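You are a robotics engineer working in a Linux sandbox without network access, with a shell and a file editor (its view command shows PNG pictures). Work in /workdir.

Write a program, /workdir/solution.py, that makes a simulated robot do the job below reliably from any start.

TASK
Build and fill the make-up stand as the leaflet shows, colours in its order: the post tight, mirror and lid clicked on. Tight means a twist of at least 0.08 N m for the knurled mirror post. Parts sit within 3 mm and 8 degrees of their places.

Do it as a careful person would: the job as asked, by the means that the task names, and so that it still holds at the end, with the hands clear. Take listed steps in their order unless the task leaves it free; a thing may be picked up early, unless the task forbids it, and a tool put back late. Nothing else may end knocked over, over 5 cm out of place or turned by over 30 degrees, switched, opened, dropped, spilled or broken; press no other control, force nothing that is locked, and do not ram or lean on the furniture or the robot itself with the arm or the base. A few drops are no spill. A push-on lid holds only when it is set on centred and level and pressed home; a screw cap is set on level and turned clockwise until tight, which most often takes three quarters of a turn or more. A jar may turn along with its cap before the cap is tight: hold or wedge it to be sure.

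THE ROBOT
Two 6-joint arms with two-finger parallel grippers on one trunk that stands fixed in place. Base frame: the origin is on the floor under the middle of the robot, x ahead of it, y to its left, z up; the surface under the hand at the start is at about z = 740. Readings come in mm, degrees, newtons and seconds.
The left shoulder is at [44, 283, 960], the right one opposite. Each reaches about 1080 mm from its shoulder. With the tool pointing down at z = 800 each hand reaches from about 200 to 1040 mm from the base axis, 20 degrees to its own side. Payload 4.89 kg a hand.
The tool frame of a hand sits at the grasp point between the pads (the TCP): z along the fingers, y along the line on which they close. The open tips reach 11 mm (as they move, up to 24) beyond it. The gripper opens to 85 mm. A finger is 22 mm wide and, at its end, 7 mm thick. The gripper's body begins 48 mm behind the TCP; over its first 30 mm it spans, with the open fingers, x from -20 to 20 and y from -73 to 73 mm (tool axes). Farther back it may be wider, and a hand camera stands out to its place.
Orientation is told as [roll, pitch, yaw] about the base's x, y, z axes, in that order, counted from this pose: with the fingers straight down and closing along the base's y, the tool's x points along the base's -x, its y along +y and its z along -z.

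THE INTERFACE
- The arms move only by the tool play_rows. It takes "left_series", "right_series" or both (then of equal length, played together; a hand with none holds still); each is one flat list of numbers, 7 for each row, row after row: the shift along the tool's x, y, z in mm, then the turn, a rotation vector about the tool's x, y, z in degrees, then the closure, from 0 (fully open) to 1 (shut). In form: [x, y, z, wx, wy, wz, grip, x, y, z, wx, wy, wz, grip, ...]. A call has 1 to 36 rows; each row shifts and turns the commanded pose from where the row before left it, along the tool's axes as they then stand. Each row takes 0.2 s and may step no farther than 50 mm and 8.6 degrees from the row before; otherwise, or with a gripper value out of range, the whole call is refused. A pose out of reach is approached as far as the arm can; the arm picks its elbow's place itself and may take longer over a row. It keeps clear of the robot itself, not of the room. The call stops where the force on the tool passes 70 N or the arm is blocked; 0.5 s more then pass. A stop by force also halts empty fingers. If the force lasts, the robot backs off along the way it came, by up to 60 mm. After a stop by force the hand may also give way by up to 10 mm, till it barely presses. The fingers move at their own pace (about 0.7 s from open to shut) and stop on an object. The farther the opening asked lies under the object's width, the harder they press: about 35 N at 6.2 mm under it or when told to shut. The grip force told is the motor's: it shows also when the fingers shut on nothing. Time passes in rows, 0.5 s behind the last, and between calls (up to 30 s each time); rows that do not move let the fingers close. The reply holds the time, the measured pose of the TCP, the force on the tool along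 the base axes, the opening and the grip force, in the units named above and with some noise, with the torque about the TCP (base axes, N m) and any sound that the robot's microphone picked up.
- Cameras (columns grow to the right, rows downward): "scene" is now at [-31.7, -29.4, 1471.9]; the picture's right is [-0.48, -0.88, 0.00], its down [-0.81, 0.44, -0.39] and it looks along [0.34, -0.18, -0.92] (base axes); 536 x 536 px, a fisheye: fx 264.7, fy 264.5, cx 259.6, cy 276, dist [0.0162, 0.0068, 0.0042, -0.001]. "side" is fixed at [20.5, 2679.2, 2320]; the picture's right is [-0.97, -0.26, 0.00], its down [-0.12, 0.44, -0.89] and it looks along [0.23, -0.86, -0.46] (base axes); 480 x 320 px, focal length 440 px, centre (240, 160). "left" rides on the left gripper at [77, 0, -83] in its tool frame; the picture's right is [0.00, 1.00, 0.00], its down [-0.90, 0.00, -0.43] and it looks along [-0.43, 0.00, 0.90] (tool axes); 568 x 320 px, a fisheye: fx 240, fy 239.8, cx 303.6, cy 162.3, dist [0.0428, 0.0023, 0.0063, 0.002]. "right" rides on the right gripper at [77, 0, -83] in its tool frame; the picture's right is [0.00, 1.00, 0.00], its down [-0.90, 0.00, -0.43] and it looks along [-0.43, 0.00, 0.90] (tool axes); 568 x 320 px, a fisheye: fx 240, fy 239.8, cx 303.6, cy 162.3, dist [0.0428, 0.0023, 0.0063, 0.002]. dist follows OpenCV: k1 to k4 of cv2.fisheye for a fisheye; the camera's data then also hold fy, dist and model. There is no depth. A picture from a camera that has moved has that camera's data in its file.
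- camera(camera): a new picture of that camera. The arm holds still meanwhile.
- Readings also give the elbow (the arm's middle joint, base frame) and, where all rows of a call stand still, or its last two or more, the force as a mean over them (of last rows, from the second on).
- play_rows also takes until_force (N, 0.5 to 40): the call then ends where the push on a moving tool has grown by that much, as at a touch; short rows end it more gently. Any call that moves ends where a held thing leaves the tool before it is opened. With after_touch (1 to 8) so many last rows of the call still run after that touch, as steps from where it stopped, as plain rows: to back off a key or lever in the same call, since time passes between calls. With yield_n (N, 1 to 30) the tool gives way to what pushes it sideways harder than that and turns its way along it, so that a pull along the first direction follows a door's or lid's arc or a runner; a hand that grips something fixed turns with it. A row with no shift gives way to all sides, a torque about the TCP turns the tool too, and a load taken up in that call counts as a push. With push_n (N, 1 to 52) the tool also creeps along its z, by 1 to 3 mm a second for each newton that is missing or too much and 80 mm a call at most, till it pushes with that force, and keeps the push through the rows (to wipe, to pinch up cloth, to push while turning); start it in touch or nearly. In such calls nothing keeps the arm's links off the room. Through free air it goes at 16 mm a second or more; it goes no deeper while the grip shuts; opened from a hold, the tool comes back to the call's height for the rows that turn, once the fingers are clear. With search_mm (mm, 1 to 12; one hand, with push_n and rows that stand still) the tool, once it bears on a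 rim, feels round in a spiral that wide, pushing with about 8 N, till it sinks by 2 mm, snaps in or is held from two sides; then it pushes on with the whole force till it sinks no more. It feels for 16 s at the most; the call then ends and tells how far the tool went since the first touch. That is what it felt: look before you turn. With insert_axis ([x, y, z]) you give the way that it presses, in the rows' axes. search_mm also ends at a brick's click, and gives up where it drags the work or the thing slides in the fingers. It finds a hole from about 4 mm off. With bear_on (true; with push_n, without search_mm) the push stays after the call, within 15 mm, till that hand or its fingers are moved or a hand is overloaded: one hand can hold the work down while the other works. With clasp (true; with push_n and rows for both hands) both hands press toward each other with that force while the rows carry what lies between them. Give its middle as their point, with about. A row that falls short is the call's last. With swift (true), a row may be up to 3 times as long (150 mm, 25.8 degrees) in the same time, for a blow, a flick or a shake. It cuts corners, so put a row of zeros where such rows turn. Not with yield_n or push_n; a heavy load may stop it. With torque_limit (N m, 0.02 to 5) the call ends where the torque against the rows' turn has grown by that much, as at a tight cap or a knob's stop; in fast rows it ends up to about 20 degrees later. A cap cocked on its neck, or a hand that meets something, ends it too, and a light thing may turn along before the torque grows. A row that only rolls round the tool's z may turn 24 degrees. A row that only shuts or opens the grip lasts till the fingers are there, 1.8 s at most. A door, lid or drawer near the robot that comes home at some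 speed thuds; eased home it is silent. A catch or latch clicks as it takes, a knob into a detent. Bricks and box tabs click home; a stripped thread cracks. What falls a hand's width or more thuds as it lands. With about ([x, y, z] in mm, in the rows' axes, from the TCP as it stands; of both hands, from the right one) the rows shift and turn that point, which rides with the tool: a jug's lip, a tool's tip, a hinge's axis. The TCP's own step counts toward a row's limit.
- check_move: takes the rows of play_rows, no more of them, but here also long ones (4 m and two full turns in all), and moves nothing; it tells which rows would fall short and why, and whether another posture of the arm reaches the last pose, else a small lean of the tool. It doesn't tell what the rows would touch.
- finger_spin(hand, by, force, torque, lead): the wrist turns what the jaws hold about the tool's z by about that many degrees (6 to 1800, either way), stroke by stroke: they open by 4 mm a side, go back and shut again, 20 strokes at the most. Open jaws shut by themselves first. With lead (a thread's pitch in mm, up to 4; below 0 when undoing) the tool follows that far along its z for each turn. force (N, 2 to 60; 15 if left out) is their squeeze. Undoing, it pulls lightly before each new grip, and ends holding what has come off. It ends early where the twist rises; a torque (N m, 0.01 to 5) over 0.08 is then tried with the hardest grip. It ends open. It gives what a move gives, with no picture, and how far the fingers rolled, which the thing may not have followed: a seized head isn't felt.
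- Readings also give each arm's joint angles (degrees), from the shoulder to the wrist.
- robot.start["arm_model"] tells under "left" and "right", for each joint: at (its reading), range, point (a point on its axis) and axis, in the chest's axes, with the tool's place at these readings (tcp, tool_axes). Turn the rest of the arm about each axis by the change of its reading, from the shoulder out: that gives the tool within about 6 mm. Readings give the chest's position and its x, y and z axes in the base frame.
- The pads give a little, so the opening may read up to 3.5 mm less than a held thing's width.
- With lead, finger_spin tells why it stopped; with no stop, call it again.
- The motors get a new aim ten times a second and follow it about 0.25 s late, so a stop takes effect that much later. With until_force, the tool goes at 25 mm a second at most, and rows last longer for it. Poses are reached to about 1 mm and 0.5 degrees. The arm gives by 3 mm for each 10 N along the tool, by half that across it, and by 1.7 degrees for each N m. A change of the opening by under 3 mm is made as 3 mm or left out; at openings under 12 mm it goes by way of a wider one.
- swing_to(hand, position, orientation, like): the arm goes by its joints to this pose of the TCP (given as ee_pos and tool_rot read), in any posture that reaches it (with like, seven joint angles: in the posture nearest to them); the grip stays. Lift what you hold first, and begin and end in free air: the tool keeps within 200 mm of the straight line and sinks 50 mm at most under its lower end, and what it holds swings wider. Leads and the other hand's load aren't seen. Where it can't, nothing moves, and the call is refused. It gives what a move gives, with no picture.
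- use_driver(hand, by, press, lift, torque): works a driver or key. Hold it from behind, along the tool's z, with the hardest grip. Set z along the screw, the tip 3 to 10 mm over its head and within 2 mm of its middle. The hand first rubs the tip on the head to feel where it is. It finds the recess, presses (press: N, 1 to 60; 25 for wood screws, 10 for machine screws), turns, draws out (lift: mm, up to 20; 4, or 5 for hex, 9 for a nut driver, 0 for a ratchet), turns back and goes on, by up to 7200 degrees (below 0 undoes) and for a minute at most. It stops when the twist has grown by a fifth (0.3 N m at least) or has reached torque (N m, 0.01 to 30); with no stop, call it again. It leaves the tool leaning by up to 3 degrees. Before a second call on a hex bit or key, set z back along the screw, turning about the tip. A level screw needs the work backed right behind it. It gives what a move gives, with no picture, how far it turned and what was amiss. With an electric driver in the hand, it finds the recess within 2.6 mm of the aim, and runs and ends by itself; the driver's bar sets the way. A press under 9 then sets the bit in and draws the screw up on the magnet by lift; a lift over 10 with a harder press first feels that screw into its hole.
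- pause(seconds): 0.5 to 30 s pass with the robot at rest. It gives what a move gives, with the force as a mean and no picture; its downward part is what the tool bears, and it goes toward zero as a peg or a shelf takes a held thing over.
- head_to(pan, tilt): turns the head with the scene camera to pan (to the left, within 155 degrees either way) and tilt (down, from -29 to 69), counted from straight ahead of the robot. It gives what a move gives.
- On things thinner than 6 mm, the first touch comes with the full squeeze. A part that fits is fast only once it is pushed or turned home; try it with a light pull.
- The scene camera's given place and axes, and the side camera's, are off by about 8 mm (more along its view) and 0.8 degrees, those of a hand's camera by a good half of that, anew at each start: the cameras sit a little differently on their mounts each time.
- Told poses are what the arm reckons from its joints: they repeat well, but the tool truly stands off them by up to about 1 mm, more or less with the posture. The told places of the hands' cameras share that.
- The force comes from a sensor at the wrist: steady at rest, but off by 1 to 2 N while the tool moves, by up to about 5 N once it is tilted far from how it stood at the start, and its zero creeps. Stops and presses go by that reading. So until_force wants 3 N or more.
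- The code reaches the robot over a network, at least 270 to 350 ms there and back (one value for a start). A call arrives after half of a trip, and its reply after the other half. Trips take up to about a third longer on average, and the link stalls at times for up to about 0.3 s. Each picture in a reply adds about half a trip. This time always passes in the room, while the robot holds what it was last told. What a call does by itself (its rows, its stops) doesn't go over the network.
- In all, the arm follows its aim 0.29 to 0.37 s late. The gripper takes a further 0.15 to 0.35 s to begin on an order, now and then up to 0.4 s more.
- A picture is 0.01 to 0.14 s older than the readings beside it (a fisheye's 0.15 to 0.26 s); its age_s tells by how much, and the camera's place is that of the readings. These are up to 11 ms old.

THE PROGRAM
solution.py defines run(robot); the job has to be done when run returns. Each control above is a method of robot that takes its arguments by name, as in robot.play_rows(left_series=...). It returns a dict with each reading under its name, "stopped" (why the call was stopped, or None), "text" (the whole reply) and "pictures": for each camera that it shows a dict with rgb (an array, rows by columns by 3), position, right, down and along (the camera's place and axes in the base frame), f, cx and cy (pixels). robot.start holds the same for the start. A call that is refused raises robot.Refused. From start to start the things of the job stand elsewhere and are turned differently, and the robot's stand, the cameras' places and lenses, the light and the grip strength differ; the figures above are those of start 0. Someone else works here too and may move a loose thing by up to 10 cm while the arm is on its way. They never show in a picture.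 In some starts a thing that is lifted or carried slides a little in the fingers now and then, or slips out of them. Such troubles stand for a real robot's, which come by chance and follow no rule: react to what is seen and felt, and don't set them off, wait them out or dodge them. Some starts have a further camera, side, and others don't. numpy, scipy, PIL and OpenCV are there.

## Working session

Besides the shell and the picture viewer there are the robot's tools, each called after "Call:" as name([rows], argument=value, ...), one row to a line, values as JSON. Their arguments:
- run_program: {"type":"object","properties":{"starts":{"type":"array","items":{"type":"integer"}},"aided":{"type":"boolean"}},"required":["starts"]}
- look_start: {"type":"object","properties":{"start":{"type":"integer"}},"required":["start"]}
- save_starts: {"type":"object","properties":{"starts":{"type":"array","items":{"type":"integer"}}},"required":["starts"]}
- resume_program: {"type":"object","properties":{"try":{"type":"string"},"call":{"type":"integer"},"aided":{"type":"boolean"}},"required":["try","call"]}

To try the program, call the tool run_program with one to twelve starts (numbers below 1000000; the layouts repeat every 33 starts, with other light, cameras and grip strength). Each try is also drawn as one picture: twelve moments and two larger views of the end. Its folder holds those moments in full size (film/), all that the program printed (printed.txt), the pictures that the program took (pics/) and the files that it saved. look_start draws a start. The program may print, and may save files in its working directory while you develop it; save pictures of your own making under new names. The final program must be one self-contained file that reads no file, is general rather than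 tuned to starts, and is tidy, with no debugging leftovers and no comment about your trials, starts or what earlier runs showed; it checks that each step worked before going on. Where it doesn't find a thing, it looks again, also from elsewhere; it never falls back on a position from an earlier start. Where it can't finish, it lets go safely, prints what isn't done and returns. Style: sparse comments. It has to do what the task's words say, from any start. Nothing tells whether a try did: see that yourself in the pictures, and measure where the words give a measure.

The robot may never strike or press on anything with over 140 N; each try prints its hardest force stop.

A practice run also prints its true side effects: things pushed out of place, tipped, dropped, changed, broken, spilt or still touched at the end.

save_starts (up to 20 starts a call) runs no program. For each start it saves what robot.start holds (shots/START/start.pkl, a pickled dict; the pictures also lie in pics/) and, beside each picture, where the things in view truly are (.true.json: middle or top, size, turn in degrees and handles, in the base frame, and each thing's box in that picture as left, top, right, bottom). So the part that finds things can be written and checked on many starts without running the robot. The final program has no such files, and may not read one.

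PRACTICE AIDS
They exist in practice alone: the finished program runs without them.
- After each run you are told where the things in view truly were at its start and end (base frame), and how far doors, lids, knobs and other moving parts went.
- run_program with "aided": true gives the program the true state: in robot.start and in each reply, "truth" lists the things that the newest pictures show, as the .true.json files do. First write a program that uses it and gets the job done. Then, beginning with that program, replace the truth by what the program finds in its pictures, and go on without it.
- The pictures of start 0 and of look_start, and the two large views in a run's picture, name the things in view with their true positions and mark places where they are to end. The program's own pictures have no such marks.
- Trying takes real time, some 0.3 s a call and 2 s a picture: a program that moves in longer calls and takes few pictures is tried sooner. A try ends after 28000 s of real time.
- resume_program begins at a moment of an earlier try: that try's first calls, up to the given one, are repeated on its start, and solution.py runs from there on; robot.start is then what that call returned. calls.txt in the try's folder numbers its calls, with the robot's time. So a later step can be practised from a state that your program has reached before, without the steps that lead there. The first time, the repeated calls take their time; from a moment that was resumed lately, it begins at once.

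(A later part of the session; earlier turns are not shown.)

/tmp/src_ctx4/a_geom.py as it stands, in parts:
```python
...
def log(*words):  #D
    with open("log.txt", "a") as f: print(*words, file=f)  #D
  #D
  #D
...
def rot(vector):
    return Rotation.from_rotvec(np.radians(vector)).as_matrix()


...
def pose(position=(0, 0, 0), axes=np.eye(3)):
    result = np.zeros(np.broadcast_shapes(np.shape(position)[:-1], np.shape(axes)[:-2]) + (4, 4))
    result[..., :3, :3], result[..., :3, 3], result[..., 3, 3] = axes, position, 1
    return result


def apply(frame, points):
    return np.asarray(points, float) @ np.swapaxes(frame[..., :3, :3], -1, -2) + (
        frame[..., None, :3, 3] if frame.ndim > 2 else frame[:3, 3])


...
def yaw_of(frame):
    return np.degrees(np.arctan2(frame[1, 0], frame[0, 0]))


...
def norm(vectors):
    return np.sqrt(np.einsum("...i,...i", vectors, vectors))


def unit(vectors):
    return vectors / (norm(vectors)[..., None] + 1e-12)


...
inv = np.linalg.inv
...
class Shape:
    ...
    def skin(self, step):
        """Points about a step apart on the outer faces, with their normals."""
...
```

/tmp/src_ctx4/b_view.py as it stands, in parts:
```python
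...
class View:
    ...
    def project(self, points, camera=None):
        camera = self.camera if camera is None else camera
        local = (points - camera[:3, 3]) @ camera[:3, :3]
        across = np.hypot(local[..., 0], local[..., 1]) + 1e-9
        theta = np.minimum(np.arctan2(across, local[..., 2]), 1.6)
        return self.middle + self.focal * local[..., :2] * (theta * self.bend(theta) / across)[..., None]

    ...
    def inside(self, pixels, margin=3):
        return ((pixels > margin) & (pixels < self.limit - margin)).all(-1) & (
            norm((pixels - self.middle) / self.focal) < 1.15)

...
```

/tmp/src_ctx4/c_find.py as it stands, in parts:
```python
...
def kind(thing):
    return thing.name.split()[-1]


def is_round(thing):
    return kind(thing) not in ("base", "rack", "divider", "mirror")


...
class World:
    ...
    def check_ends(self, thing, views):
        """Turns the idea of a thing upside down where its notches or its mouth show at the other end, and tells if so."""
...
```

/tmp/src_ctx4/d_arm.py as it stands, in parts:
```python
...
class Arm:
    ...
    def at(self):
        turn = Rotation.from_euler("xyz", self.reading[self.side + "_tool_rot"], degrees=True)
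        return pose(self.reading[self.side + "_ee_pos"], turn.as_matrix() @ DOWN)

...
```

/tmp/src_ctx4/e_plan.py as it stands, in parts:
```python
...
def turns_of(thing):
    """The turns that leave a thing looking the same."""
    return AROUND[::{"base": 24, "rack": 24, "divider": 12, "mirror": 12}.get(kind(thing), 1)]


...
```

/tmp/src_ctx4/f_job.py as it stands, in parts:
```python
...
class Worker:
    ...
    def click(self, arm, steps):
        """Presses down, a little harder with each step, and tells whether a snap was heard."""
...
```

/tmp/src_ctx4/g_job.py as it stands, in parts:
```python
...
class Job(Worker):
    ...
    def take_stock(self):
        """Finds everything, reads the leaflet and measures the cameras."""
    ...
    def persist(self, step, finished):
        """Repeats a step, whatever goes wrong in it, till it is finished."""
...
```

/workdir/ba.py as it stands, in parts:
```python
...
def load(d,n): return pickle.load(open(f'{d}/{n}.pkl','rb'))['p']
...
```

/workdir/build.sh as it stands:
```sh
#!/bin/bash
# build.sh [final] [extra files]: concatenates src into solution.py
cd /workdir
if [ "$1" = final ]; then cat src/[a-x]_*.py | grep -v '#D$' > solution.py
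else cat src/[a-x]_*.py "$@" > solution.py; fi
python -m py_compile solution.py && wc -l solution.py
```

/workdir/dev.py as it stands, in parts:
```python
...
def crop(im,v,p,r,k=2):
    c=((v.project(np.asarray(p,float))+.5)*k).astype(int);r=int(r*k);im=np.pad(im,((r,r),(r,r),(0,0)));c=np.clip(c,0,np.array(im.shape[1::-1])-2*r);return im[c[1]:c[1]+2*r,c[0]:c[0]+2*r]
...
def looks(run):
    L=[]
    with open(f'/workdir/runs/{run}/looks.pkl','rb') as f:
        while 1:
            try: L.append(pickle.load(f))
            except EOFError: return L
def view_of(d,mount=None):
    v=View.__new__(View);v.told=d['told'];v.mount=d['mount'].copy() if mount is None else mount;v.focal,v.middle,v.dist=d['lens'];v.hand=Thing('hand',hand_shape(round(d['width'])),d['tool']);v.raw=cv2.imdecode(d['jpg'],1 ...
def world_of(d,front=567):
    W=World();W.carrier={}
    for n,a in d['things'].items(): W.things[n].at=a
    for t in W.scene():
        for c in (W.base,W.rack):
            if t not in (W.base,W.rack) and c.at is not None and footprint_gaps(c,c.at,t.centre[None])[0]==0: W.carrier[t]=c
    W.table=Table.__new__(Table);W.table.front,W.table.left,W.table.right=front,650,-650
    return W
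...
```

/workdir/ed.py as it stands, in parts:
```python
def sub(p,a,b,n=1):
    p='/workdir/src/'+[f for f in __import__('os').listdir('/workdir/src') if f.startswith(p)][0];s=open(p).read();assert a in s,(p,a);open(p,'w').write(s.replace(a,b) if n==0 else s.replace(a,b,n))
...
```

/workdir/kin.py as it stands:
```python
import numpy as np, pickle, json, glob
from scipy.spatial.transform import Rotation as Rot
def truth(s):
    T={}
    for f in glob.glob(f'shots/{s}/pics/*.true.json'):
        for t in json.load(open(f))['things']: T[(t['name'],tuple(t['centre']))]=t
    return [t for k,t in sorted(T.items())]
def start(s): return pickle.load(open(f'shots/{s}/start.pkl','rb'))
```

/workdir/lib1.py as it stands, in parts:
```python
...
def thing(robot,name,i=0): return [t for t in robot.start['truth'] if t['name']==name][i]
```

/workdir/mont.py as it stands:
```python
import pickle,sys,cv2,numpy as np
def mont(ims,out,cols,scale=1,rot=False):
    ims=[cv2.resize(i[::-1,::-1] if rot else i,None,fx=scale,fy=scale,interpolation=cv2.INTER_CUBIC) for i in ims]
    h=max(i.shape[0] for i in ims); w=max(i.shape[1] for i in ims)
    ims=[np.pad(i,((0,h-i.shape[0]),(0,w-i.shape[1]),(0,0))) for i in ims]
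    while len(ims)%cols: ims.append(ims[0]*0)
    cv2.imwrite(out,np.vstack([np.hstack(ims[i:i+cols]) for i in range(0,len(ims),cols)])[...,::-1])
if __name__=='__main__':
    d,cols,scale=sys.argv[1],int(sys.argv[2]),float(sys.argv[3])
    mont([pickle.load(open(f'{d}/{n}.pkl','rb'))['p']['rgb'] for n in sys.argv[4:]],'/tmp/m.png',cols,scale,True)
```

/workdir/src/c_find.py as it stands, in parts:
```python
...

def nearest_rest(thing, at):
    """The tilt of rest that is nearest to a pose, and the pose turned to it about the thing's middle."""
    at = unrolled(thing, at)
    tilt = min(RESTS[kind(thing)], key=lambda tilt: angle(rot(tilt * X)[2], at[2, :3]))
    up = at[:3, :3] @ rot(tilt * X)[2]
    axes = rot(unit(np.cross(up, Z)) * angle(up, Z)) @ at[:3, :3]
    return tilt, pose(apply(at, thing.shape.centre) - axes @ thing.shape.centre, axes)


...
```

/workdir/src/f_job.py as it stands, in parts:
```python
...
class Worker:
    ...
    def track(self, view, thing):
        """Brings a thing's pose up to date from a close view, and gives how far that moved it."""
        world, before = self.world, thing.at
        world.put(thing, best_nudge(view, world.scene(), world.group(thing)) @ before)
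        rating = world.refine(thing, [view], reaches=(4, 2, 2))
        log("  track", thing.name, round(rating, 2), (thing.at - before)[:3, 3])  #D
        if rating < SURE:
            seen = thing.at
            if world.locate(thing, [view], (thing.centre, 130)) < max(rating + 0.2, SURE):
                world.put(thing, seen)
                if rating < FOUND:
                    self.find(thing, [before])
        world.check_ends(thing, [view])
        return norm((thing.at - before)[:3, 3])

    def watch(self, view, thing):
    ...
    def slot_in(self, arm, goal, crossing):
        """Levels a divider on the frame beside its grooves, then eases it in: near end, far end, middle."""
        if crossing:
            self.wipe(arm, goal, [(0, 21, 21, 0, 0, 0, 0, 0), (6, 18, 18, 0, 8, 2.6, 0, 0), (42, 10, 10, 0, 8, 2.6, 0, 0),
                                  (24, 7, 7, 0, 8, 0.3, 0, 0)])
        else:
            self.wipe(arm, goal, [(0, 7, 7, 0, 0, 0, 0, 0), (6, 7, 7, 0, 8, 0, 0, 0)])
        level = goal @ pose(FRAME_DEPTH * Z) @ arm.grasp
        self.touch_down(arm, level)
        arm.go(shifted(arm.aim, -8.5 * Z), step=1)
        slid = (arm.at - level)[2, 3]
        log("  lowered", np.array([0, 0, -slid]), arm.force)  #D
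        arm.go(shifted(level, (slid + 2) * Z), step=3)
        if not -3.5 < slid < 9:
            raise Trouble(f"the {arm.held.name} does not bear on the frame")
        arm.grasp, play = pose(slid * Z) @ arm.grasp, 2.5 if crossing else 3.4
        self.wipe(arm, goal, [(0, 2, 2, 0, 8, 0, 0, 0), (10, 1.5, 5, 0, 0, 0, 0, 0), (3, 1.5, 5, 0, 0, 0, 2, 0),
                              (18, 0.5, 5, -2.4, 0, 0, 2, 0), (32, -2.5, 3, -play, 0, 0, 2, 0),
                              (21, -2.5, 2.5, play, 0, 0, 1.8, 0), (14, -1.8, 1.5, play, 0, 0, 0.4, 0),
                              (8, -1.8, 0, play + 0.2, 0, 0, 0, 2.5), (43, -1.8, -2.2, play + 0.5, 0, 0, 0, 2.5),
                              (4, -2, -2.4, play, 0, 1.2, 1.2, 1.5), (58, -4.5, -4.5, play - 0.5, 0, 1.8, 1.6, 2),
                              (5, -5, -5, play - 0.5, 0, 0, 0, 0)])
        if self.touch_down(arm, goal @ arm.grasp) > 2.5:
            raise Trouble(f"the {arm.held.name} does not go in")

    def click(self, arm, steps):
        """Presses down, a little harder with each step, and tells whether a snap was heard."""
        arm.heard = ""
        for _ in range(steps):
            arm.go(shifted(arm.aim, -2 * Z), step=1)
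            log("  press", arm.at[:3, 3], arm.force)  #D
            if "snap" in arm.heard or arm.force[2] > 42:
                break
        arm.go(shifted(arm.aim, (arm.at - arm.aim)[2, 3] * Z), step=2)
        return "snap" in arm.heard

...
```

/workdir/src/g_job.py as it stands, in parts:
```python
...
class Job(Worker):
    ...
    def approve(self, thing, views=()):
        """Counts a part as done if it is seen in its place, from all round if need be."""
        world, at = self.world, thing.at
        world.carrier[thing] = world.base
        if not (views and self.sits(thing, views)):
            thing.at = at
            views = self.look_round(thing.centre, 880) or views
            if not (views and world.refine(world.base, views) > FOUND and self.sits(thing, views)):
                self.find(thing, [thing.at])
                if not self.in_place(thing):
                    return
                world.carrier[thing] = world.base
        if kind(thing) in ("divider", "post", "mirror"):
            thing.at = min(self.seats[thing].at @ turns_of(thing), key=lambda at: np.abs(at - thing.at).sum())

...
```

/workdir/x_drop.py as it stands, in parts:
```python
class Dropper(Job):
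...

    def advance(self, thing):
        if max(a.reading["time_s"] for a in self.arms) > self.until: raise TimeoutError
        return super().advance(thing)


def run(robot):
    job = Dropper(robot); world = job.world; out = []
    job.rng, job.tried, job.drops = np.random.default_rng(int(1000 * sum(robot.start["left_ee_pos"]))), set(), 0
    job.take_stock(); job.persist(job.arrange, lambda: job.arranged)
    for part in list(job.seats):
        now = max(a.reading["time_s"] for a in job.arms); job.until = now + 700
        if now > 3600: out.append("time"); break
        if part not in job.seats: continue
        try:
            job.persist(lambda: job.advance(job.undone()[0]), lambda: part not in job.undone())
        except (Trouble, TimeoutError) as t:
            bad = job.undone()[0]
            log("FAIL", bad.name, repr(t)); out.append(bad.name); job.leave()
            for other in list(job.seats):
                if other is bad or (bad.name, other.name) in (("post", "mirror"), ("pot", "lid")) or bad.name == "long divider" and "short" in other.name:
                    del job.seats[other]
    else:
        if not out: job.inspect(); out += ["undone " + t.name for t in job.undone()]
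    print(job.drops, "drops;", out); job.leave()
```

```bash
cd /workdir; cat > /tmp/q.py <<'E'
import sys; sys.path.insert(0,'/workdir')
from dev import *
L=looks('021_start124')
for t in L[-1]['truth']: print({k:v for k,v in t.items() if k not in('box','boxes')})
ims=[]
for i in range(len(L)):
    d=L[i];W=world_of(d);m=W.things['mirror']
    if m.at is None: continue
    v=view_of(d);e=apply(inv(m.at),v.eye)-m.shape.centre
    if v.inside(v.project(m.centre),30) and abs(unit(e)[1])>0.55 and norm(e)<330: ims.append((i,np.sign(e[1]),crop(cv2.resize(v.raw,None,fx=2,fy=2),v,m.centre,70)))
print([(i,s) for i,s,_ in ims])
A=[im for i,s,im in ims if s>0][:4];B=[im for i,s,im in ims if s<0][:4]
z=np.zeros_like(ims[0][2]);A+=[z]*(4-len(A));B+=[z]*(4-len(B))
cv2.imwrite('/tmp/m.png',np.vstack([np.hstack(A),np.hstack(B)])[...,::-1])
E
python /tmp/q.py 2>&1 | tail -22 | cut -c1-250; ls start0/pics; python -c "
import json;d=json.load(open('/workdir/shots/0/pics/000_scene.true.json'));print(json.dumps(d)[:700])" 2>&1 | tail -1
```

```text
{'name': 'bamboo stand base', 'centre': [803.0, -49.0, 755.0], 'size': [280.0, 150.0, 30.0], 'yaw': 6.0, 'tilt': 0, 'foot_top_z': [740.0, 770.0]}
{'name': 'long divider', 'centre': [806.0, -78.0, 769.0], 'size': [145.0, 4.0, 30.0], 'yaw': 6.0, 'tilt': 0, 'foot_top_z': [754.0, 784.0]}
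{'name': 'short divider', 'centre': [806.0, -78.0, 769.0], 'size': [73.0, 4.0, 30.0], 'yaw': -85.0, 'tilt': 0, 'foot_top_z': [754.0, 784.0]}
{'name': 'short divider', 'centre': [770.0, -82.0, 769.0], 'size': [73.0, 4.0, 30.0], 'yaw': -84.0, 'tilt': 0, 'foot_top_z': [754.0, 784.0]}
{'name': 'short divider', 'centre': [842.0, -75.0, 769.0], 'size': [73.0, 4.0, 30.0], 'yaw': -84.0, 'tilt': 0, 'foot_top_z': [754.0, 784.0]}
{'name': 'black brush cup', 'centre': [692.0, -19.0, 796.0], 'size': [48.0, 48.0, 85.0], 'yaw': -21.0, 'tilt': 0, 'foot_top_z': [754.0, 839.0]}
{'name': 'teal cotton pot', 'centre': [906.0, 1.0, 781.0], 'size': [48.0, 48.0, 55.0], 'yaw': 126.0, 'tilt': 0, 'foot_top_z': [754.0, 809.0]}
{'name': 'red lipstick', 'centre': [754.0, -102.0, 790.0], 'size': [21.0, 21.0, 72.0], 'yaw': -158.0, 'tilt': 0, 'foot_top_z': [754.0, 826.0]}
{'name': 'red nail polish', 'centre': [750.0, -66.0, 790.0], 'size': [28.0, 28.0, 72.0], 'yaw': -81.0, 'tilt': 0, 'foot_top_z': [754.0, 826.0]}
{'name': 'orange lipstick', 'centre': [789.0, -98.0, 790.0], 'size': [21.0, 21.0, 72.0], 'yaw': 30.0, 'tilt': 0, 'foot_top_z': [754.0, 826.0]}
{'name': 'orange nail polish', 'centre': [786.0, -62.0, 790.0], 'size': [28.0, 28.0, 72.0], 'yaw': 72.0, 'tilt': 0, 'foot_top_z': [754.0, 826.0]}
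{'name': 'pink lipstick', 'centre': [825.0, -95.0, 790.0], 'size': [21.0, 21.0, 72.0], 'yaw': -6.0, 'tilt': 0, 'foot_top_z': [754.0, 826.0]}
{'name': 'pink nail polish', 'centre': [822.0, -59.0, 790.0], 'size': [28.0, 28.0, 72.0], 'yaw': 106.0, 'tilt': 0, 'foot_top_z': [754.0, 826.0]}
{'name': 'purple lipstick', 'centre': [860.0, -92.0, 790.0], 'size': [21.0, 21.0, 72.0], 'yaw': -139.0, 'tilt': 0, 'foot_top_z': [754.0, 826.0]}
{'name': 'purple nail polish', 'centre': [857.0, -56.0, 790.0], 'size': [28.0, 28.0, 72.0], 'yaw': 126.0, 'tilt': 0, 'foot_top_z': [754.0, 826.0]}
{'name': 'knurled mirror post', 'centre': [798.0, 1.0, 791.0], 'size': [32.0, 32.0, 73.0], 'yaw': -164.0, 'tilt': 0, 'foot_top_z': [754.0, 827.0]}
[(15, -1.0), (16, 1.0), (17, 1.0), (24, 1.0), (32, 1.0), (40, 1.0), (41, 1.0), (46, -1.0), (71, 1.0), (72, 1.0), (87, -1.0), (89, -1.0), (99, -1.0), (103, -1.0), (104, -1.0), (105, -1.0), (107, -1.0)]
000_left.json
000_left.png
000_right.json
000_right.png
000_scene.json
000_scene.png
000_side.json
000_side.png
{"time_s": 0.0, "things": [{"name": "bamboo stand base", "centre": [867.0, -53.0, 755.0], "size": [280.0, 150.0, 30.0], "yaw": -141.0, "tilt": 0, "foot_top_z": [740.0, 770.0], "box": [122, 147, 196, 194]}, {"name": "long divider", "centre": [971.0, 280.0, 763.0], "size": [145.0, 4.0, 30.0], "yaw": -66.0, "tilt": 0, "foot_top_z": [748.0, 778.0], "box": [70, 177, 96, 202]}, {"name": "short divider", "centre": [914.0, 298.0, 763.0], "size": [73.0, 4.0, 30.0], "yaw": -66.0, "tilt": 0, "foot_top_z": [748.0, 778.0], "box": [73, 189, 90, 207]}, {"name": "short divider", "centre": [873.0, 279.0, 763.0], "size": [73.0, 4.0, 30.0], "yaw": -66.0, "tilt": 0, "foot_top_z": [748.0, 778.0], "box": [78, 194
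```

View /tmp/m.png

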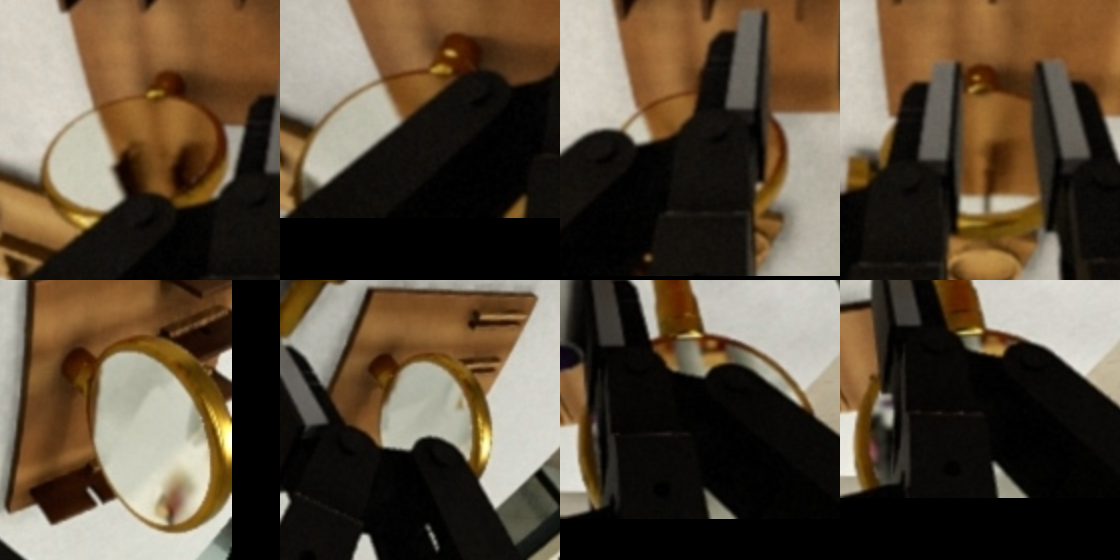

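```bash
cd /workdir; cat ed.py; cat > /tmp/e.py <<'E'
import sys; sys.path.insert(0,'/workdir')
from ed import *
sub('c',"def nearest_rest(", '''def aligned(thing, at, like):
    """The same pose of a thing, spun about its own axis to be like another as far as its looks allow."""
    step = 0.01 if is_round(thing) else 180 if kind(thing) in ("divider", "mirror") else 360
    return at @ pose(axes=rot(step * round(yaw_of(at[:3, :3].T @ like[:3, :3]) / step) * Z))


def nearest_rest(''')
sub('f','''        world.check_ends(thing, [view])
        return norm((thing.at - before)[:3, 3])''','''        world.check_ends(thing, [view])
        thing.at, points = aligned(thing, thing.at, before), thing.shape.skin(12)[0]
        return np.median(norm(apply(thing.at, points) - apply(before, points)))''')
sub('g','thing.at = min(self.seats[thing].at @ turns_of(thing), key=lambda at: np.abs(at - thing.at).sum())','thing.at = aligned(thing, self.seats[thing].at, thing.at)')
sub('f','goal @ arm.grasp) > 2.5:','goal @ arm.grasp) > 3.3:')
E
python /tmp/e.py; python - <<'E'
s=open('/workdir/x_drop.py').read()
s=s.replace("    def advance(self, thing):","""    def click(self, arm, steps):
        if steps == 7 and self.rng.random() < 0.7:
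            log("NOCLICK"); return False
        return super().click(arm, steps)

    def advance(self, thing):""").replace("job.take_stock();","job.persist(job.take_stock, lambda: job.seats);")
open('/workdir/x_drop.py','w').write(s)
E
./build.sh x_drop.py
```

```text
def sub(p,a,b,n=1):
    p='/workdir/src/'+[f for f in __import__('os').listdir('/workdir/src') if f.startswith(p)][0];s=open(p).read();assert a in s,(p,a);open(p,'w').write(s.replace(a,b) if n==0 else s.replace(a,b,n))
def cut(p,a,b,new):
    p='/workdir/src/'+[f for f in __import__('os').listdir('/workdir/src') if f.startswith(p)][0];s=open(p).read();i=s.index(a);j=s.index(b,i) if b else len(s);open(p,'w').write(s[:i]+new+s[j:])
2216 solution.py
```

Call:
run_program(starts=[125,126,127,128,129,130,131,138,139,142,143,155], aided=true)

```text
start 125: the program ran to its end; ended at 3698 s after 1348 calls; force stops 0; side effects: none; picture: runs/022_start125/film.png
truly, at the start (base frame, mm): bamboo stand base middle [830.0, 46.0, 755.0], turned 87.0 degrees; long divider middle [898.0, 339.0, 763.0], turned -111.0 degrees; short divider middle [871.0, 392.0, 763.0], turned -111.0 degrees; short divider middle [829.0, 408.0, 763.0], turned -111.0 degrees; short divider middle [788.0, 424.0, 763.0], turned -111.0 degrees; black brush cup middle [633.0, 280.0, 783.0], turned 89.0 degrees; teal cotton pot middle [688.0, -236.0, 768.0], turned 97.0 degrees; red lipstick middle [825.0, -397.0, 776.0], turned 46.0 degrees; red nail polish middle [867.0, -210.0, 776.0], turned 80.0 degrees; orange lipstick middle [952.0, -53.0, 776.0], turned -160.0 degrees; orange nail polish middle [777.0, -215.0, 776.0], turned 107.0 degrees; pink lipstick middle [1034.0, -194.0, 776.0], turned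 -56.0 degrees; pink nail polish middle [858.0, -300.0, 776.0], turned -56.0 degrees; purple lipstick middle [620.0, -190.0, 776.0], turned -136.0 degrees; purple nail polish middle [934.0, -244.0, 776.0], turned 93.0 degrees; knurled mirror post middle [682.0, 31.0, 751.0], turned -81.0 degrees
truly, at the end (base frame, mm): bamboo stand base middle [809.0, -16.0, 755.0], turned 88.0 degrees; long divider middle [839.0, -17.0, 769.0], turned 88.0 degrees; short divider middle [838.0, -16.0, 769.0], turned 178.0 degrees; short divider middle [837.0, -52.0, 769.0], turned -2.0 degrees; short divider middle [840.0, 19.0, 769.0], turned 178.0 degrees; black brush cup middle [766.0, -122.0, 796.0], turned 41.0 degrees; teal cotton pot middle [772.0, 93.0, 781.0], turned 153.0 degrees; red lipstick middle [854.0, -71.0, 790.0], turned -86.0 degrees; red nail polish middle [819.0, -71.0, 790.0], turned 120.0 degrees; orange lipstick middle [856.0, -35.0, 790.0], turned -87.0 degrees; orange nail polish middle [820.0, -33.0, 790.0], turned -111.0 degrees; pink lipstick middle [857.0, 1.0, 790.0], turned 26.0 degrees; pink nail polish middle [822.0, 2.0, 790.0], turned 130.0 degrees; purple lipstick middle [858.0, 37.0, 790.0], turned -144.0 degrees; purple nail polish middle [822.0, 39.0, 790.0], turned 76.0 degrees; knurled mirror post middle [759.0, -14.0, 791.0], turned -170.0 degrees
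10 drops; []

start 126: the program ran to its end; ended at 4176 s after 1402 calls; force stops 0; side effects: mstand stick red on the floor; picture: runs/022_start126/film.png
truly, at the start (base frame, mm): bamboo stand base middle [877.0, 21.0, 755.0], turned -178.0 degrees; long divider middle [907.0, 289.0, 763.0], turned -85.0 degrees; short divider middle [858.0, 325.0, 763.0], turned -85.0 degrees; short divider middle [814.0, 321.0, 763.0], turned -85.0 degrees; short divider middle [771.0, 318.0, 763.0], turned -85.0 degrees; black brush cup middle [671.0, 63.0, 783.0], turned -138.0 degrees; teal cotton pot middle [860.0, -198.0, 768.0], turned -131.0 degrees; red lipstick middle [602.0, -159.0, 776.0], turned -34.0 degrees; red nail polish middle [973.0, -346.0, 776.0], turned -142.0 degrees; orange lipstick middle [740.0, -250.0, 776.0], turned -36.0 degrees; orange nail polish middle [912.0, -290.0, 776.0], turned 178.0 degrees; pink lipstick middle [839.0, -298.0, 776.0], turned -90.0 degrees; pink nail polish middle [745.0, -169.0, 776.0], turned 115.0 degrees; purple lipstick middle [723.0, -396.0, 776.0], turned -84.0 degrees; purple nail polish middle [960.0, -135.0, 776.0], turned -76.0 degrees; knurled mirror post middle [666.0, -152.0, 751.0], turned 152.0 degrees
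truly, at the end (base frame, mm): bamboo stand base middle [826.0, 8.0, 755.0], turned -148.0 degrees; long divider middle [810.0, 34.0, 769.0], turned -148.0 degrees; short divider middle [810.0, 34.0, 769.0], turned -58.0 degrees; short divider middle [841.0, 53.0, 769.0], turned 122.0 degrees; short divider middle [779.0, 15.0, 769.0], turned 122.0 degrees; black brush cup middle [939.0, 31.0, 796.0], turned -137.0 degrees; teal cotton pot middle [755.0, -82.0, 781.0], turned -132.0 degrees; red lipstick middle [817.0, -389.0, 11.0], turned -133.0 degrees; red nail polish middle [864.0, 48.0, 790.0], turned -136.0 degrees; orange lipstick middle [740.0, -250.0, 776.0], turned -36.0 degrees; orange nail polish middle [835.0, 28.0, 790.0], turned -168.0 degrees; pink lipstick middle [839.0, -298.0, 776.0], turned -90.0 degrees; pink nail polish middle [805.0, 9.0, 790.0], turned 121.0 degrees; purple lipstick middle [723.0, -396.0, 776.0], turned -84.0 degrees; purple nail polish middle [774.0, -10.0, 790.0], turned 66.0 degrees; knurled mirror post middle [852.0, -34.0, 791.0], turned 159.0 degrees
11 drops; ['mirror', 'red lipstick', 'time']

start 127: the program ran to its end; ended at 3999 s after 1364 calls; force stops 0; side effects: none; picture: runs/022_start127/film.png
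truly, at the start (base frame, mm): bamboo stand base middle [886.0, -48.0, 755.0], turned -69.0 degrees; long divider middle [929.0, 284.0, 763.0], turned -72.0 degrees; short divider middle [874.0, 308.0, 763.0], turned -72.0 degrees; short divider middle [832.0, 294.0, 763.0], turned -72.0 degrees; short divider middle [791.0, 281.0, 763.0], turned -72.0 degrees; black brush cup middle [652.0, 13.0, 783.0], turned -50.0 degrees; teal cotton pot middle [616.0, -113.0, 768.0], turned -95.0 degrees; red lipstick middle [714.0, -192.0, 776.0], turned -124.0 degrees; red nail polish middle [893.0, -337.0, 776.0], turned -58.0 degrees; orange lipstick middle [655.0, -233.0, 776.0], turned 86.0 degrees; orange nail polish middle [805.0, -413.0, 776.0], turned 159.0 degrees; pink lipstick middle [680.0, -534.0, 776.0], turned 77.0 degrees; pink nail polish middle [642.0, -386.0, 776.0], turned 154.0 degrees; purple lipstick middle [725.0, -71.0, 776.0], turned -58.0 degrees; purple nail polish middle [812.0, -486.0, 776.0], turned -1.0 degrees; knurled mirror post middle [683.0, 215.0, 751.0], turned 148.0 degrees
truly, at the end (base frame, mm): bamboo stand base middle [828.0, -45.0, 755.0], turned -84.0 degrees; long divider middle [812.0, -21.0, 766.0], turned -84.0 degrees; short divider middle [875.0, 308.0, 763.0], turned -72.0 degrees; short divider middle [832.0, 294.0, 763.0], turned -72.0 degrees; short divider middle [791.0, 281.0, 763.0], turned -72.0 degrees; black brush cup middle [856.0, 66.0, 796.0], turned -51.0 degrees; teal cotton pot middle [879.0, -148.0, 781.0], turned -85.0 degrees; red lipstick middle [714.0, -192.0, 776.0], turned -124.0 degrees; red nail polish middle [787.0, -82.0, 768.0], turned 10.0 degrees; orange lipstick middle [655.0, -233.0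, 776.0], turned 86.0 degrees; orange nail polish middle [601.0, -108.0, 754.0], turned 141.0 degrees; pink lipstick middle [680.0, -534.0, 776.0], turned 77.0 degrees; pink nail polish middle [673.0, -77.0, 776.0], turned -144.0 degrees; purple lipstick middle [586.0, -161.0, 751.0], turned 27.0 degrees; purple nail polish middle [812.0, -486.0, 776.0], turned -1.0 degrees; knurled mirror post middle [878.0, -40.0, 791.0], turned -41.0 degrees
13 drops; ['long divider', 'red polish', 'orange polish', 'pink polish', 'time']

start 128: the program ran to its end; ended at 3646 s after 1302 calls; force stops 0; side effects: mstand polish pink on the floor; picture: runs/022_start128/film.png
truly, at the start (base frame, mm): bamboo stand base middle [879.0, 106.0, 755.0], turned 163.0 degrees; long divider middle [885.0, 369.0, 763.0], turned -100.0 degrees; short divider middle [848.0, 416.0, 763.0], turned -100.0 degrees; short divider middle [803.0, 424.0, 763.0], turned -100.0 degrees; short divider middle [761.0, 431.0, 763.0], turned -100.0 degrees; black brush cup middle [642.0, 335.0, 783.0], turned -163.0 degrees; teal cotton pot middle [685.0, -56.0, 768.0], turned -16.0 degrees; red lipstick middle [732.0, -297.0, 776.0], turned 152.0 degrees; red nail polish middle [692.0, -201.0, 776.0], turned 60.0 degrees; orange lipstick middle [757.0, -204.0, 776.0], turned 115.0 degrees; orange nail polish middle [953.0, -256.0, 776.0], turned 13.0 degrees; pink lipstick middle [786.0, -66.0, 776.0], turned -111.0 degrees; pink nail polish middle [621.0, -275.0, 776.0], turned -130.0 degrees; purple lipstick middle [890.0, -133.0, 776.0], turned -71.0 degrees; purple nail polish middle [665.0, 94.0, 776.0], turned -42.0 degrees; knurled mirror post middle [668.0, 445.0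, 751.0], turned 177.0 degrees
truly, at the end (base frame, mm): bamboo stand base middle [832.0, 97.0, 755.0], turned -168.0 degrees; long divider middle [826.0, 126.0, 769.0], turned -168.0 degrees; short divider middle [826.0, 126.0, 769.0], turned -78.0 degrees; short divider middle [861.0, 134.0, 769.0], turned -78.0 degrees; short divider middle [791.0, 119.0, 769.0], turned -78.0 degrees; black brush cup middle [946.0, 80.0, 796.0], turned 177.0 degrees; teal cotton pot middle [734.0, 36.0, 781.0], turned 109.0 degrees; red lipstick middle [874.0, 154.0, 790.0], turned 81.0 degrees; red nail polish middle [883.0, 120.0, 790.0], turned 35.0 degrees; orange lipstick middle [757.0, -204.0, 776.0], turned 115.0 degrees; orange nail polish middle [845.0, 113.0, 790.0], turned -109.0 degrees; pink lipstick middle [786.0, -66.0, 776.0], turned -111.0 degrees; pink nail polish middle [577.0, -280.0, 14.0], turned -58.0 degrees; purple lipstick middle [960.0, -257.0, 751.0], turned -66.0 degrees; purple nail polish middle [776.0, 98.0, 790.0], turned 82.0 degrees; knurled mirror post middle [842.0, 48.0, 791.0], turned -156.0 degrees
9 drops; ['pink polish', 'time']

start 129: the program ran to its end; ended at 3754 s after 1373 calls; force stops 0; side effects: mstand cup on the floor; picture: runs/022_start129/film.png
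truly, at the start (base frame, mm): bamboo stand base middle [869.0, 29.0, 755.0], turned 150.0 degrees; long divider middle [893.0, 280.0, 763.0], turned -92.0 degrees; short divider middle [850.0, 322.0, 763.0], turned -92.0 degrees; short divider middle [805.0, 323.0, 763.0], turned -92.0 degrees; short divider middle [762.0, 325.0, 763.0], turned -92.0 degrees; black brush cup middle [637.0, 267.0, 783.0], turned 155.0 degrees; teal cotton pot middle [923.0, -308.0, 768.0], turned -137.0 degrees; red lipstick middle [709.0, -449.0, 776.0], turned 60.0 degrees; red nail polish middle [634.0, -496.0, 776.0], turned 11.0 degrees; orange lipstick middle [699.0, 198.0, 776.0], turned -97.0 degrees; orange nail polish middle [656.0, -326.0, 776.0], turned 99.0 degrees; pink lipstick middle [603.0, -214.0, 776.0], turned 179.0 degrees; pink nail polish middle [657.0, 54.0, 776.0], turned 87.0 degrees; purple lipstick middle [723.0, -174.0, 776.0], turned 173.0 degrees; purple nail polish middle [864.0, -383.0, 776.0], turned -167.0 degrees; knurled mirror post middle [964.0, 224.0, 752.0], turned 89.0 degrees
truly, at the end (base frame, mm): bamboo stand base middle [832.0, 21.0, 755.0], turned 126.0 degrees; long divider middle [848.0, 68.0, 766.0], turned -54.0 degrees; short divider middle [849.0, 321.0, 763.0], turned -92.0 degrees; short divider middle [804.0, 323.0, 763.0], turned -92.0 degrees; short divider middle [761.0, 324.0, 763.0], turned -92.0 degrees; black brush cup middle [617.0, 556.0, 24.0], turned -121.0 degrees; teal cotton pot middle [736.0, 83.0, 781.0], turned -71.0 degrees; red lipstick middle [900.0, 3.0, 790.0], turned 89.0 degrees; red nail polish middle [873.0, -15.0, 790.0], turned 78.0 degrees; orange lipstick middle [1049.0, 79.0, 750.0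], turned -168.0 degrees; orange nail polish middle [852.0, 10.0, 790.0], turned 40.0 degrees; pink lipstick middle [603.0, -214.0, 776.0], turned 179.0 degrees; pink nail polish middle [831.0, 40.0, 790.0], turned -29.0 degrees; purple lipstick middle [723.0, -174.0, 776.0], turned 173.0 degrees; purple nail polish middle [809.0, 71.0, 790.0], turned 122.0 degrees; knurled mirror post middle [791.0, -9.0, 791.0], turned -11.0 degrees
8 drops; ['long divider', 'cup', 'orange lipstick', 'time']

start 130: the program ran to its end; ended at 3692 s after 1286 calls; force stops 0; side effects: none; picture: runs/022_start130/film.png
truly, at the start (base frame, mm): bamboo stand base middle [744.0, 66.0, 755.0], turned 7.0 degrees; long divider middle [909.0, 330.0, 763.0], turned -87.0 degrees; short divider middle [862.0, 368.0, 763.0], turned -87.0 degrees; short divider middle [817.0, 366.0, 763.0], turned -87.0 degrees; short divider middle [774.0, 363.0, 763.0], turned -87.0 degrees; black brush cup middle [752.0, 465.0, 783.0], turned -17.0 degrees; teal cotton pot middle [965.0, 104.0, 768.0], turned 1.0 degrees; red lipstick middle [696.0, -386.0, 776.0], turned -4.0 degrees; red nail polish middle [948.0, -7.0, 776.0], turned -64.0 degrees; orange lipstick middle [605.0, 220.0, 776.0], turned -83.0 degrees; orange nail polish middle [824.0, -71.0, 776.0], turned 144.0 degrees; pink lipstick middle [657.0, -238.0, 776.0], turned -153.0 degrees; pink nail polish middle [695.0, -304.0, 776.0], turned -180.0 degrees; purple lipstick middle [791.0, -190.0, 776.0], turned 94.0 degrees; purple nail polish middle [680.0, -115.0, 776.0], turned -135.0 degrees; knurled mirror post middle [671.0, 260.0, 752.0], turned 163.0 degrees
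truly, at the end (base frame, mm): bamboo stand base middle [740.0, 68.0, 755.0], turned 6.0 degrees; long divider middle [744.0, 38.0, 769.0], turned 6.0 degrees; short divider middle [744.0, 38.0, 769.0], turned -84.0 degrees; short divider middle [708.0, 34.0, 769.0], turned -84.0 degrees; short divider middle [780.0, 41.0, 769.0], turned -84.0 degrees; black brush cup middle [629.0, 96.0, 796.0], turned -26.0 degrees; teal cotton pot middle [843.0, 119.0, 781.0], turned -107.0 degrees; red lipstick middle [691.0, 13.0, 790.0], turned 108.0 degrees; red nail polish middle [687.0, 49.0, 790.0], turned -18.0 degrees; orange lipstick middle [726.0, 18.0, 790.0], turned -67.0 degrees; orange nail polish middle [724.0, 53.0, 790.0], turned -159.0 degrees; pink lipstick middle [763.0, 22.0, 790.0], turned -110.0 degrees; pink nail polish middle [760.0, 56.0, 790.0], turned -89.0 degrees; purple lipstick middle [798.0, 25.0, 790.0], turned 144.0 degrees; purple nail polish middle [796.0, 62.0, 790.0], turned 7.0 degrees; knurled mirror post middle [735.0, 117.0, 791.0], turned 139.0 degrees
11 drops; []

start 131: the program ran to its end; ended at 3455 s after 1239 calls; force stops 0; side effects: mstand pot on the floor; picture: runs/022_start131/film.png
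truly, at the start (base frame, mm): bamboo stand base middle [773.0, 61.0, 755.0], turned 167.0 degrees; long divider middle [927.0, 302.0, 763.0], turned -112.0 degrees; short divider middle [900.0, 356.0, 763.0], turned -112.0 degrees; short divider middle [858.0, 373.0, 763.0], turned -112.0 degrees; short divider middle [818.0, 389.0, 763.0], turned -112.0 degrees; black brush cup middle [681.0, 446.0, 783.0], turned 174.0 degrees; teal cotton pot middle [970.0, -254.0, 768.0], turned -35.0 degrees; red lipstick middle [800.0, -73.0, 776.0], turned 12.0 degrees; red nail polish middle [765.0, -125.0, 776.0], turned -102.0 degrees; orange lipstick middle [855.0, -99.0, 776.0], turned -21.0 degrees; orange nail polish middle [862.0, -242.0, 776.0], turned 116.0 degrees; pink lipstick middle [874.0, -405.0, 776.0], turned -171.0 degrees; pink nail polish middle [723.0, -333.0, 776.0], turned 93.0 degrees; purple lipstick middle [919.0, -178.0, 776.0], turned -25.0 degrees; purple nail polish middle [654.0, -319.0, 776.0], turned 35.0 degrees; knurled mirror post middle [638.0, -110.0, 751.0], turned 79.0 degrees
truly, at the end (base frame, mm): bamboo stand base middle [771.0, 53.0, 755.0], turned 166.0 degrees; long divider middle [778.0, 82.0, 769.0], turned -14.0 degrees; short divider middle [779.0, 82.0, 769.0], turned -105.0 degrees; short divider middle [814.0, 73.0, 769.0], turned -104.0 degrees; short divider middle [744.0, 91.0, 769.0], turned -104.0 degrees; black brush cup middle [866.0, -13.0, 796.0], turned -170.0 degrees; teal cotton pot middle [270.0, 66.0, 28.0], turned 45.0 degrees; red lipstick middle [836.0, 86.0, 790.0], turned 41.0 degrees; red nail polish middle [827.0, 51.0, 790.0], turned -156.0 degrees; orange lipstick middle [801.0, 94.0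, 790.0], turned -81.0 degrees; orange nail polish middle [792.0, 60.0, 790.0], turned 12.0 degrees; pink lipstick middle [766.0, 105.0, 790.0], turned 100.0 degrees; pink nail polish middle [757.0, 70.0, 790.0], turned -1.0 degrees; purple lipstick middle [730.0, 113.0, 790.0], turned -6.0 degrees; purple nail polish middle [721.0, 78.0, 790.0], turned 0.0 degrees; knurled mirror post middle [759.0, 5.0, 791.0], turned -125.0 degrees
12 drops; ['pot']

start 138: the program did not end by itself; ended at 373 s after 129 calls; force stops 0; side effects: none; picture: runs/022_start138/film.png
truly, at the start (base frame, mm): bamboo stand base middle [917.0, 49.0, 755.0], turned -19.0 degrees; long divider middle [967.0, 333.0, 763.0], turned -94.0 degrees; short divider middle [925.0, 376.0, 763.0], turned -94.0 degrees; short divider middle [880.0, 379.0, 763.0], turned -94.0 degrees; short divider middle [837.0, 382.0, 763.0], turned -94.0 degrees; black brush cup middle [739.0, 472.0, 783.0], turned -52.0 degrees; teal cotton pot middle [885.0, -276.0, 768.0], turned -177.0 degrees; red lipstick middle [716.0, -132.0, 776.0], turned -158.0 degrees; red nail polish middle [777.0, -357.0, 776.0], turned -145.0 degrees; orange lipstick middle [873.0, -99.0, 776.0], turned 109.0 degrees; orange nail polish middle [947.0, -294.0, 776.0], turned 26.0 degrees; pink lipstick middle [894.0, -431.0, 776.0], turned 39.0 degrees; pink nail polish middle [820.0, -116.0, 776.0], turned 26.0 degrees; purple lipstick middle [1040.0, -246.0, 776.0], turned -154.0 degrees; purple nail polish middle [808.0, -438.0, 776.0], turned -143.0 degrees; knurled mirror post middle [736.0, 216.0, 751.0], turned -93.0 degrees
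truly, at the end (base frame, mm): bamboo stand base middle [812.0, 35.0, 755.0], turned -19.0 degrees; long divider middle [761.0, -240.0, 755.0], turned 0.0 degrees; short divider middle [925.0, 376.0, 763.0], turned -94.0 degrees; short divider middle [880.0, 379.0, 763.0], turned -94.0 degrees; short divider middle [837.0, 382.0, 763.0], turned -94.0 degrees; black brush cup middle [739.0, 472.0, 783.0], turned -52.0 degrees; teal cotton pot middle [885.0, -276.0, 768.0], turned -177.0 degrees; red lipstick middle [716.0, -132.0, 776.0], turned -158.0 degrees; red nail polish middle [777.0, -357.0, 776.0], turned -145.0 degrees; orange lipstick middle [873.0, -99.0, 776.0], turned 109.0 degrees; pink lipstick middle [894.0, -431.0, 776.0], turned 39.0 degrees; pink nail polish middle [820.0, -116.0, 776.0], turned 26.0 degrees; purple lipstick middle [1040.0, -246.0, 776.0], turned -154.0 degrees; purple nail polish middle [808.0, -438.0, 776.0], turned -143.0 degrees; knurled mirror post middle [736.0, 216.0, 751.0], turned -93.0 degrees; round stand mirror middle [868.0, 284.0, 802.0], turned -2.0 degrees

start 139: the program ran to its end; ended at 3701 s after 1367 calls; force stops 0; side effects: none; picture: runs/022_start139/film.png
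truly, at the start (base frame, mm): bamboo stand base middle [939.0, -90.0, 755.0], turned -104.0 degrees; long divider middle [936.0, 248.0, 763.0], turned -72.0 degrees; short divider middle [881.0, 271.0, 763.0], turned -72.0 degrees; short divider middle [838.0, 257.0, 763.0], turned -72.0 degrees; short divider middle [797.0, 243.0, 763.0], turned -72.0 degrees; black brush cup middle [774.0, -24.0, 783.0], turned -135.0 degrees; teal cotton pot middle [706.0, -332.0, 768.0], turned -102.0 degrees; red lipstick middle [823.0, -501.0, 776.0], turned 146.0 degrees; red nail polish middle [929.0, -306.0, 776.0], turned -95.0 degrees; orange lipstick middle [801.0, -228.0, 776.0], turned -109.0 degrees; orange nail polish middle [709.0, -178.0, 776.0], turned 59.0 degrees; pink lipstick middle [665.0, -262.0, 776.0], turned -45.0 degrees; pink nail polish middle [766.0, -148.0, 776.0], turned 117.0 degrees; purple lipstick middle [725.0, -542.0, 776.0], turned 27.0 degrees; purple nail polish middle [674.0, -503.0, 776.0], turned -35.0 degrees; knurled mirror post middle [604.0, -180.0, 751.0], turned -147.0 degrees
truly, at the end (base frame, mm): bamboo stand base middle [835.0, -23.0, 755.0], turned -48.0 degrees; long divider middle [813.0, -43.0, 769.0], turned -48.0 degrees; short divider middle [813.0, -43.0, 769.0], turned 42.0 degrees; short divider middle [788.0, -16.0, 769.0], turned 42.0 degrees; short divider middle [792.0, 239.0, 763.0], turned -70.0 degrees; black brush cup middle [791.0, 84.0, 796.0], turned -99.0 degrees; teal cotton pot middle [937.0, -76.0, 781.0], turned -83.0 degrees; red lipstick middle [761.0, -15.0, 790.0], turned 162.0 degrees; red nail polish middle [790.0, 9.0, 790.0], turned -46.0 degrees; orange lipstick middle [801.0,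 -228.0, 776.0], turned -109.0 degrees; orange nail polish middle [814.0, -17.0, 790.0], turned 164.0 degrees; pink lipstick middle [665.0, -262.0, 776.0], turned -45.0 degrees; pink nail polish middle [839.0, -44.0, 790.0], turned -176.0 degrees; purple lipstick middle [725.0, -542.0, 776.0], turned 27.0 degrees; purple nail polish middle [863.0, -71.0, 790.0], turned 92.0 degrees; knurled mirror post middle [872.0, 11.0, 791.0], turned -20.0 degrees
11 drops; ['third short divider', 'lid', 'time']

start 142: the program ran to its end; ended at 3922 s after 1412 calls; force stops 0; side effects: mstand stick purple on the floor; picture: runs/022_start142/film.png
truly, at the start (base frame, mm): bamboo stand base middle [813.0, -48.0, 755.0], turned -91.0 degrees; long divider middle [965.0, 202.0, 763.0], turned -101.0 degrees; short divider middle [928.0, 250.0, 763.0], turned -101.0 degrees; short divider middle [884.0, 259.0, 763.0], turned -101.0 degrees; short divider middle [842.0, 267.0, 763.0], turned -101.0 degrees; black brush cup middle [642.0, 189.0, 783.0], turned -167.0 degrees; teal cotton pot middle [667.0, -48.0, 768.0], turned -171.0 degrees; red lipstick middle [657.0, -298.0, 776.0], turned 46.0 degrees; red nail polish middle [821.0, -396.0, 776.0], turned 143.0 degrees; orange lipstick middle [775.0, -265.0, 776.0], turned -94.0 degrees; orange nail polish middle [848.0, -282.0, 776.0], turned 106.0 degrees; pink lipstick middle [694.0, -236.0, 776.0], turned -19.0 degrees; pink nail polish middle [932.0, 63.0, 776.0], turned -169.0 degrees; purple lipstick middle [1059.0, -326.0, 776.0], turned 27.0 degrees; purple nail polish middle [607.0, -272.0, 776.0], turned 77.0 degrees; knurled mirror post middle [650.0, 81.0, 752.0], turned 162.0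 degrees
truly, at the end (base frame, mm): bamboo stand base middle [806.0, -49.0, 755.0], turned -90.0 degrees; long divider middle [776.0, -49.0, 769.0], turned -90.0 degrees; short divider middle [776.0, -49.0, 769.0], turned 180.0 degrees; short divider middle [777.0, -13.0, 769.0], turned 180.0 degrees; short divider middle [776.0, -85.0, 769.0], turned 180.0 degrees; black brush cup middle [846.0, 59.0, 796.0], turned -35.0 degrees; teal cotton pot middle [847.0, -157.0, 781.0], turned -136.0 degrees; red lipstick middle [757.0, 5.0, 790.0], turned 51.0 degrees; red nail polish middle [794.0, 4.0, 790.0], turned 153.0 degrees; orange lipstick middle [758.0, -30.0, 790.0], turned -138.0 degrees; orange nail polish middle [794.0, -32.0, 790.0], turned 161.0 degrees; pink lipstick middle [759.0, -68.0, 790.0], turned -62.0 degrees; pink nail polish middle [794.0, -68.0, 790.0], turned -129.0 degrees; purple lipstick middle [648.0, -1027.0, 11.0], turned 130.0 degrees; purple nail polish middle [794.0, -104.0, 790.0], turned 147.0 degrees; knurled mirror post middle [856.0, -49.0, 791.0], turned 85.0 degrees
15 drops; ['purple lipstick']

start 143: the program ran to its end; ended at 3647 s after 1288 calls; force stops 0; side effects: none; picture: runs/022_start143/film.png
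truly, at the start (base frame, mm): bamboo stand base middle [788.0, -34.0, 755.0], turned -91.0 degrees; long divider middle [790.0, 224.0, 763.0], turned -91.0 degrees; short divider middle [745.0, 265.0, 763.0], turned -91.0 degrees; short divider middle [700.0, 265.0, 763.0], turned -91.0 degrees; short divider middle [657.0, 266.0, 763.0], turned -91.0 degrees; black brush cup middle [908.0, 163.0, 783.0], turned -23.0 degrees; teal cotton pot middle [988.0, -333.0, 768.0], turned -59.0 degrees; red lipstick middle [783.0, -239.0, 776.0], turned 45.0 degrees; red nail polish middle [933.0, -223.0, 776.0], turned 45.0 degrees; orange lipstick middle [746.0, -453.0, 776.0], turned -158.0 degrees; orange nail polish middle [675.0, -432.0, 776.0], turned -20.0 degrees; pink lipstick middle [854.0, -234.0, 776.0], turned -165.0 degrees; pink nail polish middle [929.0, 14.0, 776.0], turned 161.0 degrees; purple lipstick middle [640.0, -193.0, 776.0], turned -19.0 degrees; purple nail polish middle [612.0, -23.0, 776.0], turned 171.0 degrees; knurled mirror post middle [766.0, 364.0, 752.0], turned -4.0 degrees
truly, at the end (base frame, mm): bamboo stand base middle [804.0, -24.0, 755.0], turned -82.0 degrees; long divider middle [774.0, -28.0, 769.0], turned -82.0 degrees; short divider middle [774.0, -28.0, 769.0], turned 8.0 degrees; short divider middle [769.0, 8.0, 769.0], turned 8.0 degrees; short divider middle [779.0, -63.0, 769.0], turned 8.0 degrees; black brush cup middle [827.0, 89.0, 796.0], turned -130.0 degrees; teal cotton pot middle [899.0, -321.0, 768.0], turned 27.0 degrees; red lipstick middle [748.0, 23.0, 790.0], turned -5.0 degrees; red nail polish middle [785.0, 28.0, 790.0], turned 50.0 degrees; orange lipstick middle [754.0, -13.0, 790.0],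 turned 173.0 degrees; orange nail polish middle [790.0, -9.0, 790.0], turned 137.0 degrees; pink lipstick middle [854.0, -234.0, 776.0], turned -165.0 degrees; pink nail polish middle [794.0, -43.0, 790.0], turned -144.0 degrees; purple lipstick middle [640.0, -193.0, 776.0], turned -19.0 degrees; purple nail polish middle [797.0, -78.0, 790.0], turned -139.0 degrees; knurled mirror post middle [853.0, -16.0, 791.0], turned -162.0 degrees
13 drops; ['pot', 'time']

start 155: the program ran to its end; ended at 3099 s after 1114 calls; force stops 0; side effects: none; picture: runs/022_start155/film.png
truly, at the start (base frame, mm): bamboo stand base middle [907.0, -98.0, 755.0], turned -60.0 degrees; long divider middle [900.0, 221.0, 763.0], turned -75.0 degrees; short divider middle [846.0, 248.0, 763.0], turned -75.0 degrees; short divider middle [803.0, 237.0, 763.0], turned -75.0 degrees; short divider middle [761.0, 226.0, 763.0], turned -75.0 degrees; black brush cup middle [653.0, -97.0, 783.0], turned -88.0 degrees; teal cotton pot middle [690.0, -255.0, 768.0], turned -40.0 degrees; red lipstick middle [793.0, -537.0, 776.0], turned -95.0 degrees; red nail polish middle [725.0, -88.0, 776.0], turned -89.0 degrees; orange lipstick middle [662.0, 55.0, 776.0], turned 22.0 degrees; orange nail polish middle [615.0, -435.0, 776.0], turned -167.0 degrees; pink lipstick middle [611.0, -220.0, 776.0], turned -147.0 degrees; pink nail polish middle [927.0, -422.0, 776.0], turned -6.0 degrees; purple lipstick middle [635.0, -376.0, 776.0], turned -15.0 degrees; purple nail polish middle [971.0, -373.0, 776.0], turned -65.0 degrees; knurled mirror post middle [698.0, -16.0, 751.0], turned 93.0 degrees
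truly, at the end (base frame, mm): bamboo stand base middle [837.0, -67.0, 755.0], turned -75.0 degrees; long divider middle [808.0, -74.0, 769.0], turned -75.0 degrees; short divider middle [808.0, -75.0, 769.0], turned 15.0 degrees; short divider middle [799.0, -40.0, 769.0], turned 15.0 degrees; short divider middle [818.0, -109.0, 769.0], turned 15.0 degrees; black brush cup middle [847.0, 47.0, 796.0], turned -127.0 degrees; teal cotton pot middle [903.0, -160.0, 781.0], turned 23.0 degrees; red lipstick middle [776.0, -27.0, 790.0], turned -76.0 degrees; red nail polish middle [811.0, -18.0, 790.0], turned -83.0 degrees; orange lipstick middle [785.0, -62.0, 790.0], turned -100.0 degrees; orange nail polish middle [820.0, -53.0, 790.0], turned -142.0 degrees; pink lipstick middle [796.0, -96.0, 790.0], turned -106.0 degrees; pink nail polish middle [829.0, -88.0, 790.0], turned 87.0 degrees; purple lipstick middle [805.0, -131.0, 790.0], turned -31.0 degrees; purple nail polish middle [839.0, -123.0, 790.0], turned -23.0 degrees; knurled mirror post middle [885.0, -53.0, 791.0], turned 84.0 degrees
6 drops; []
```

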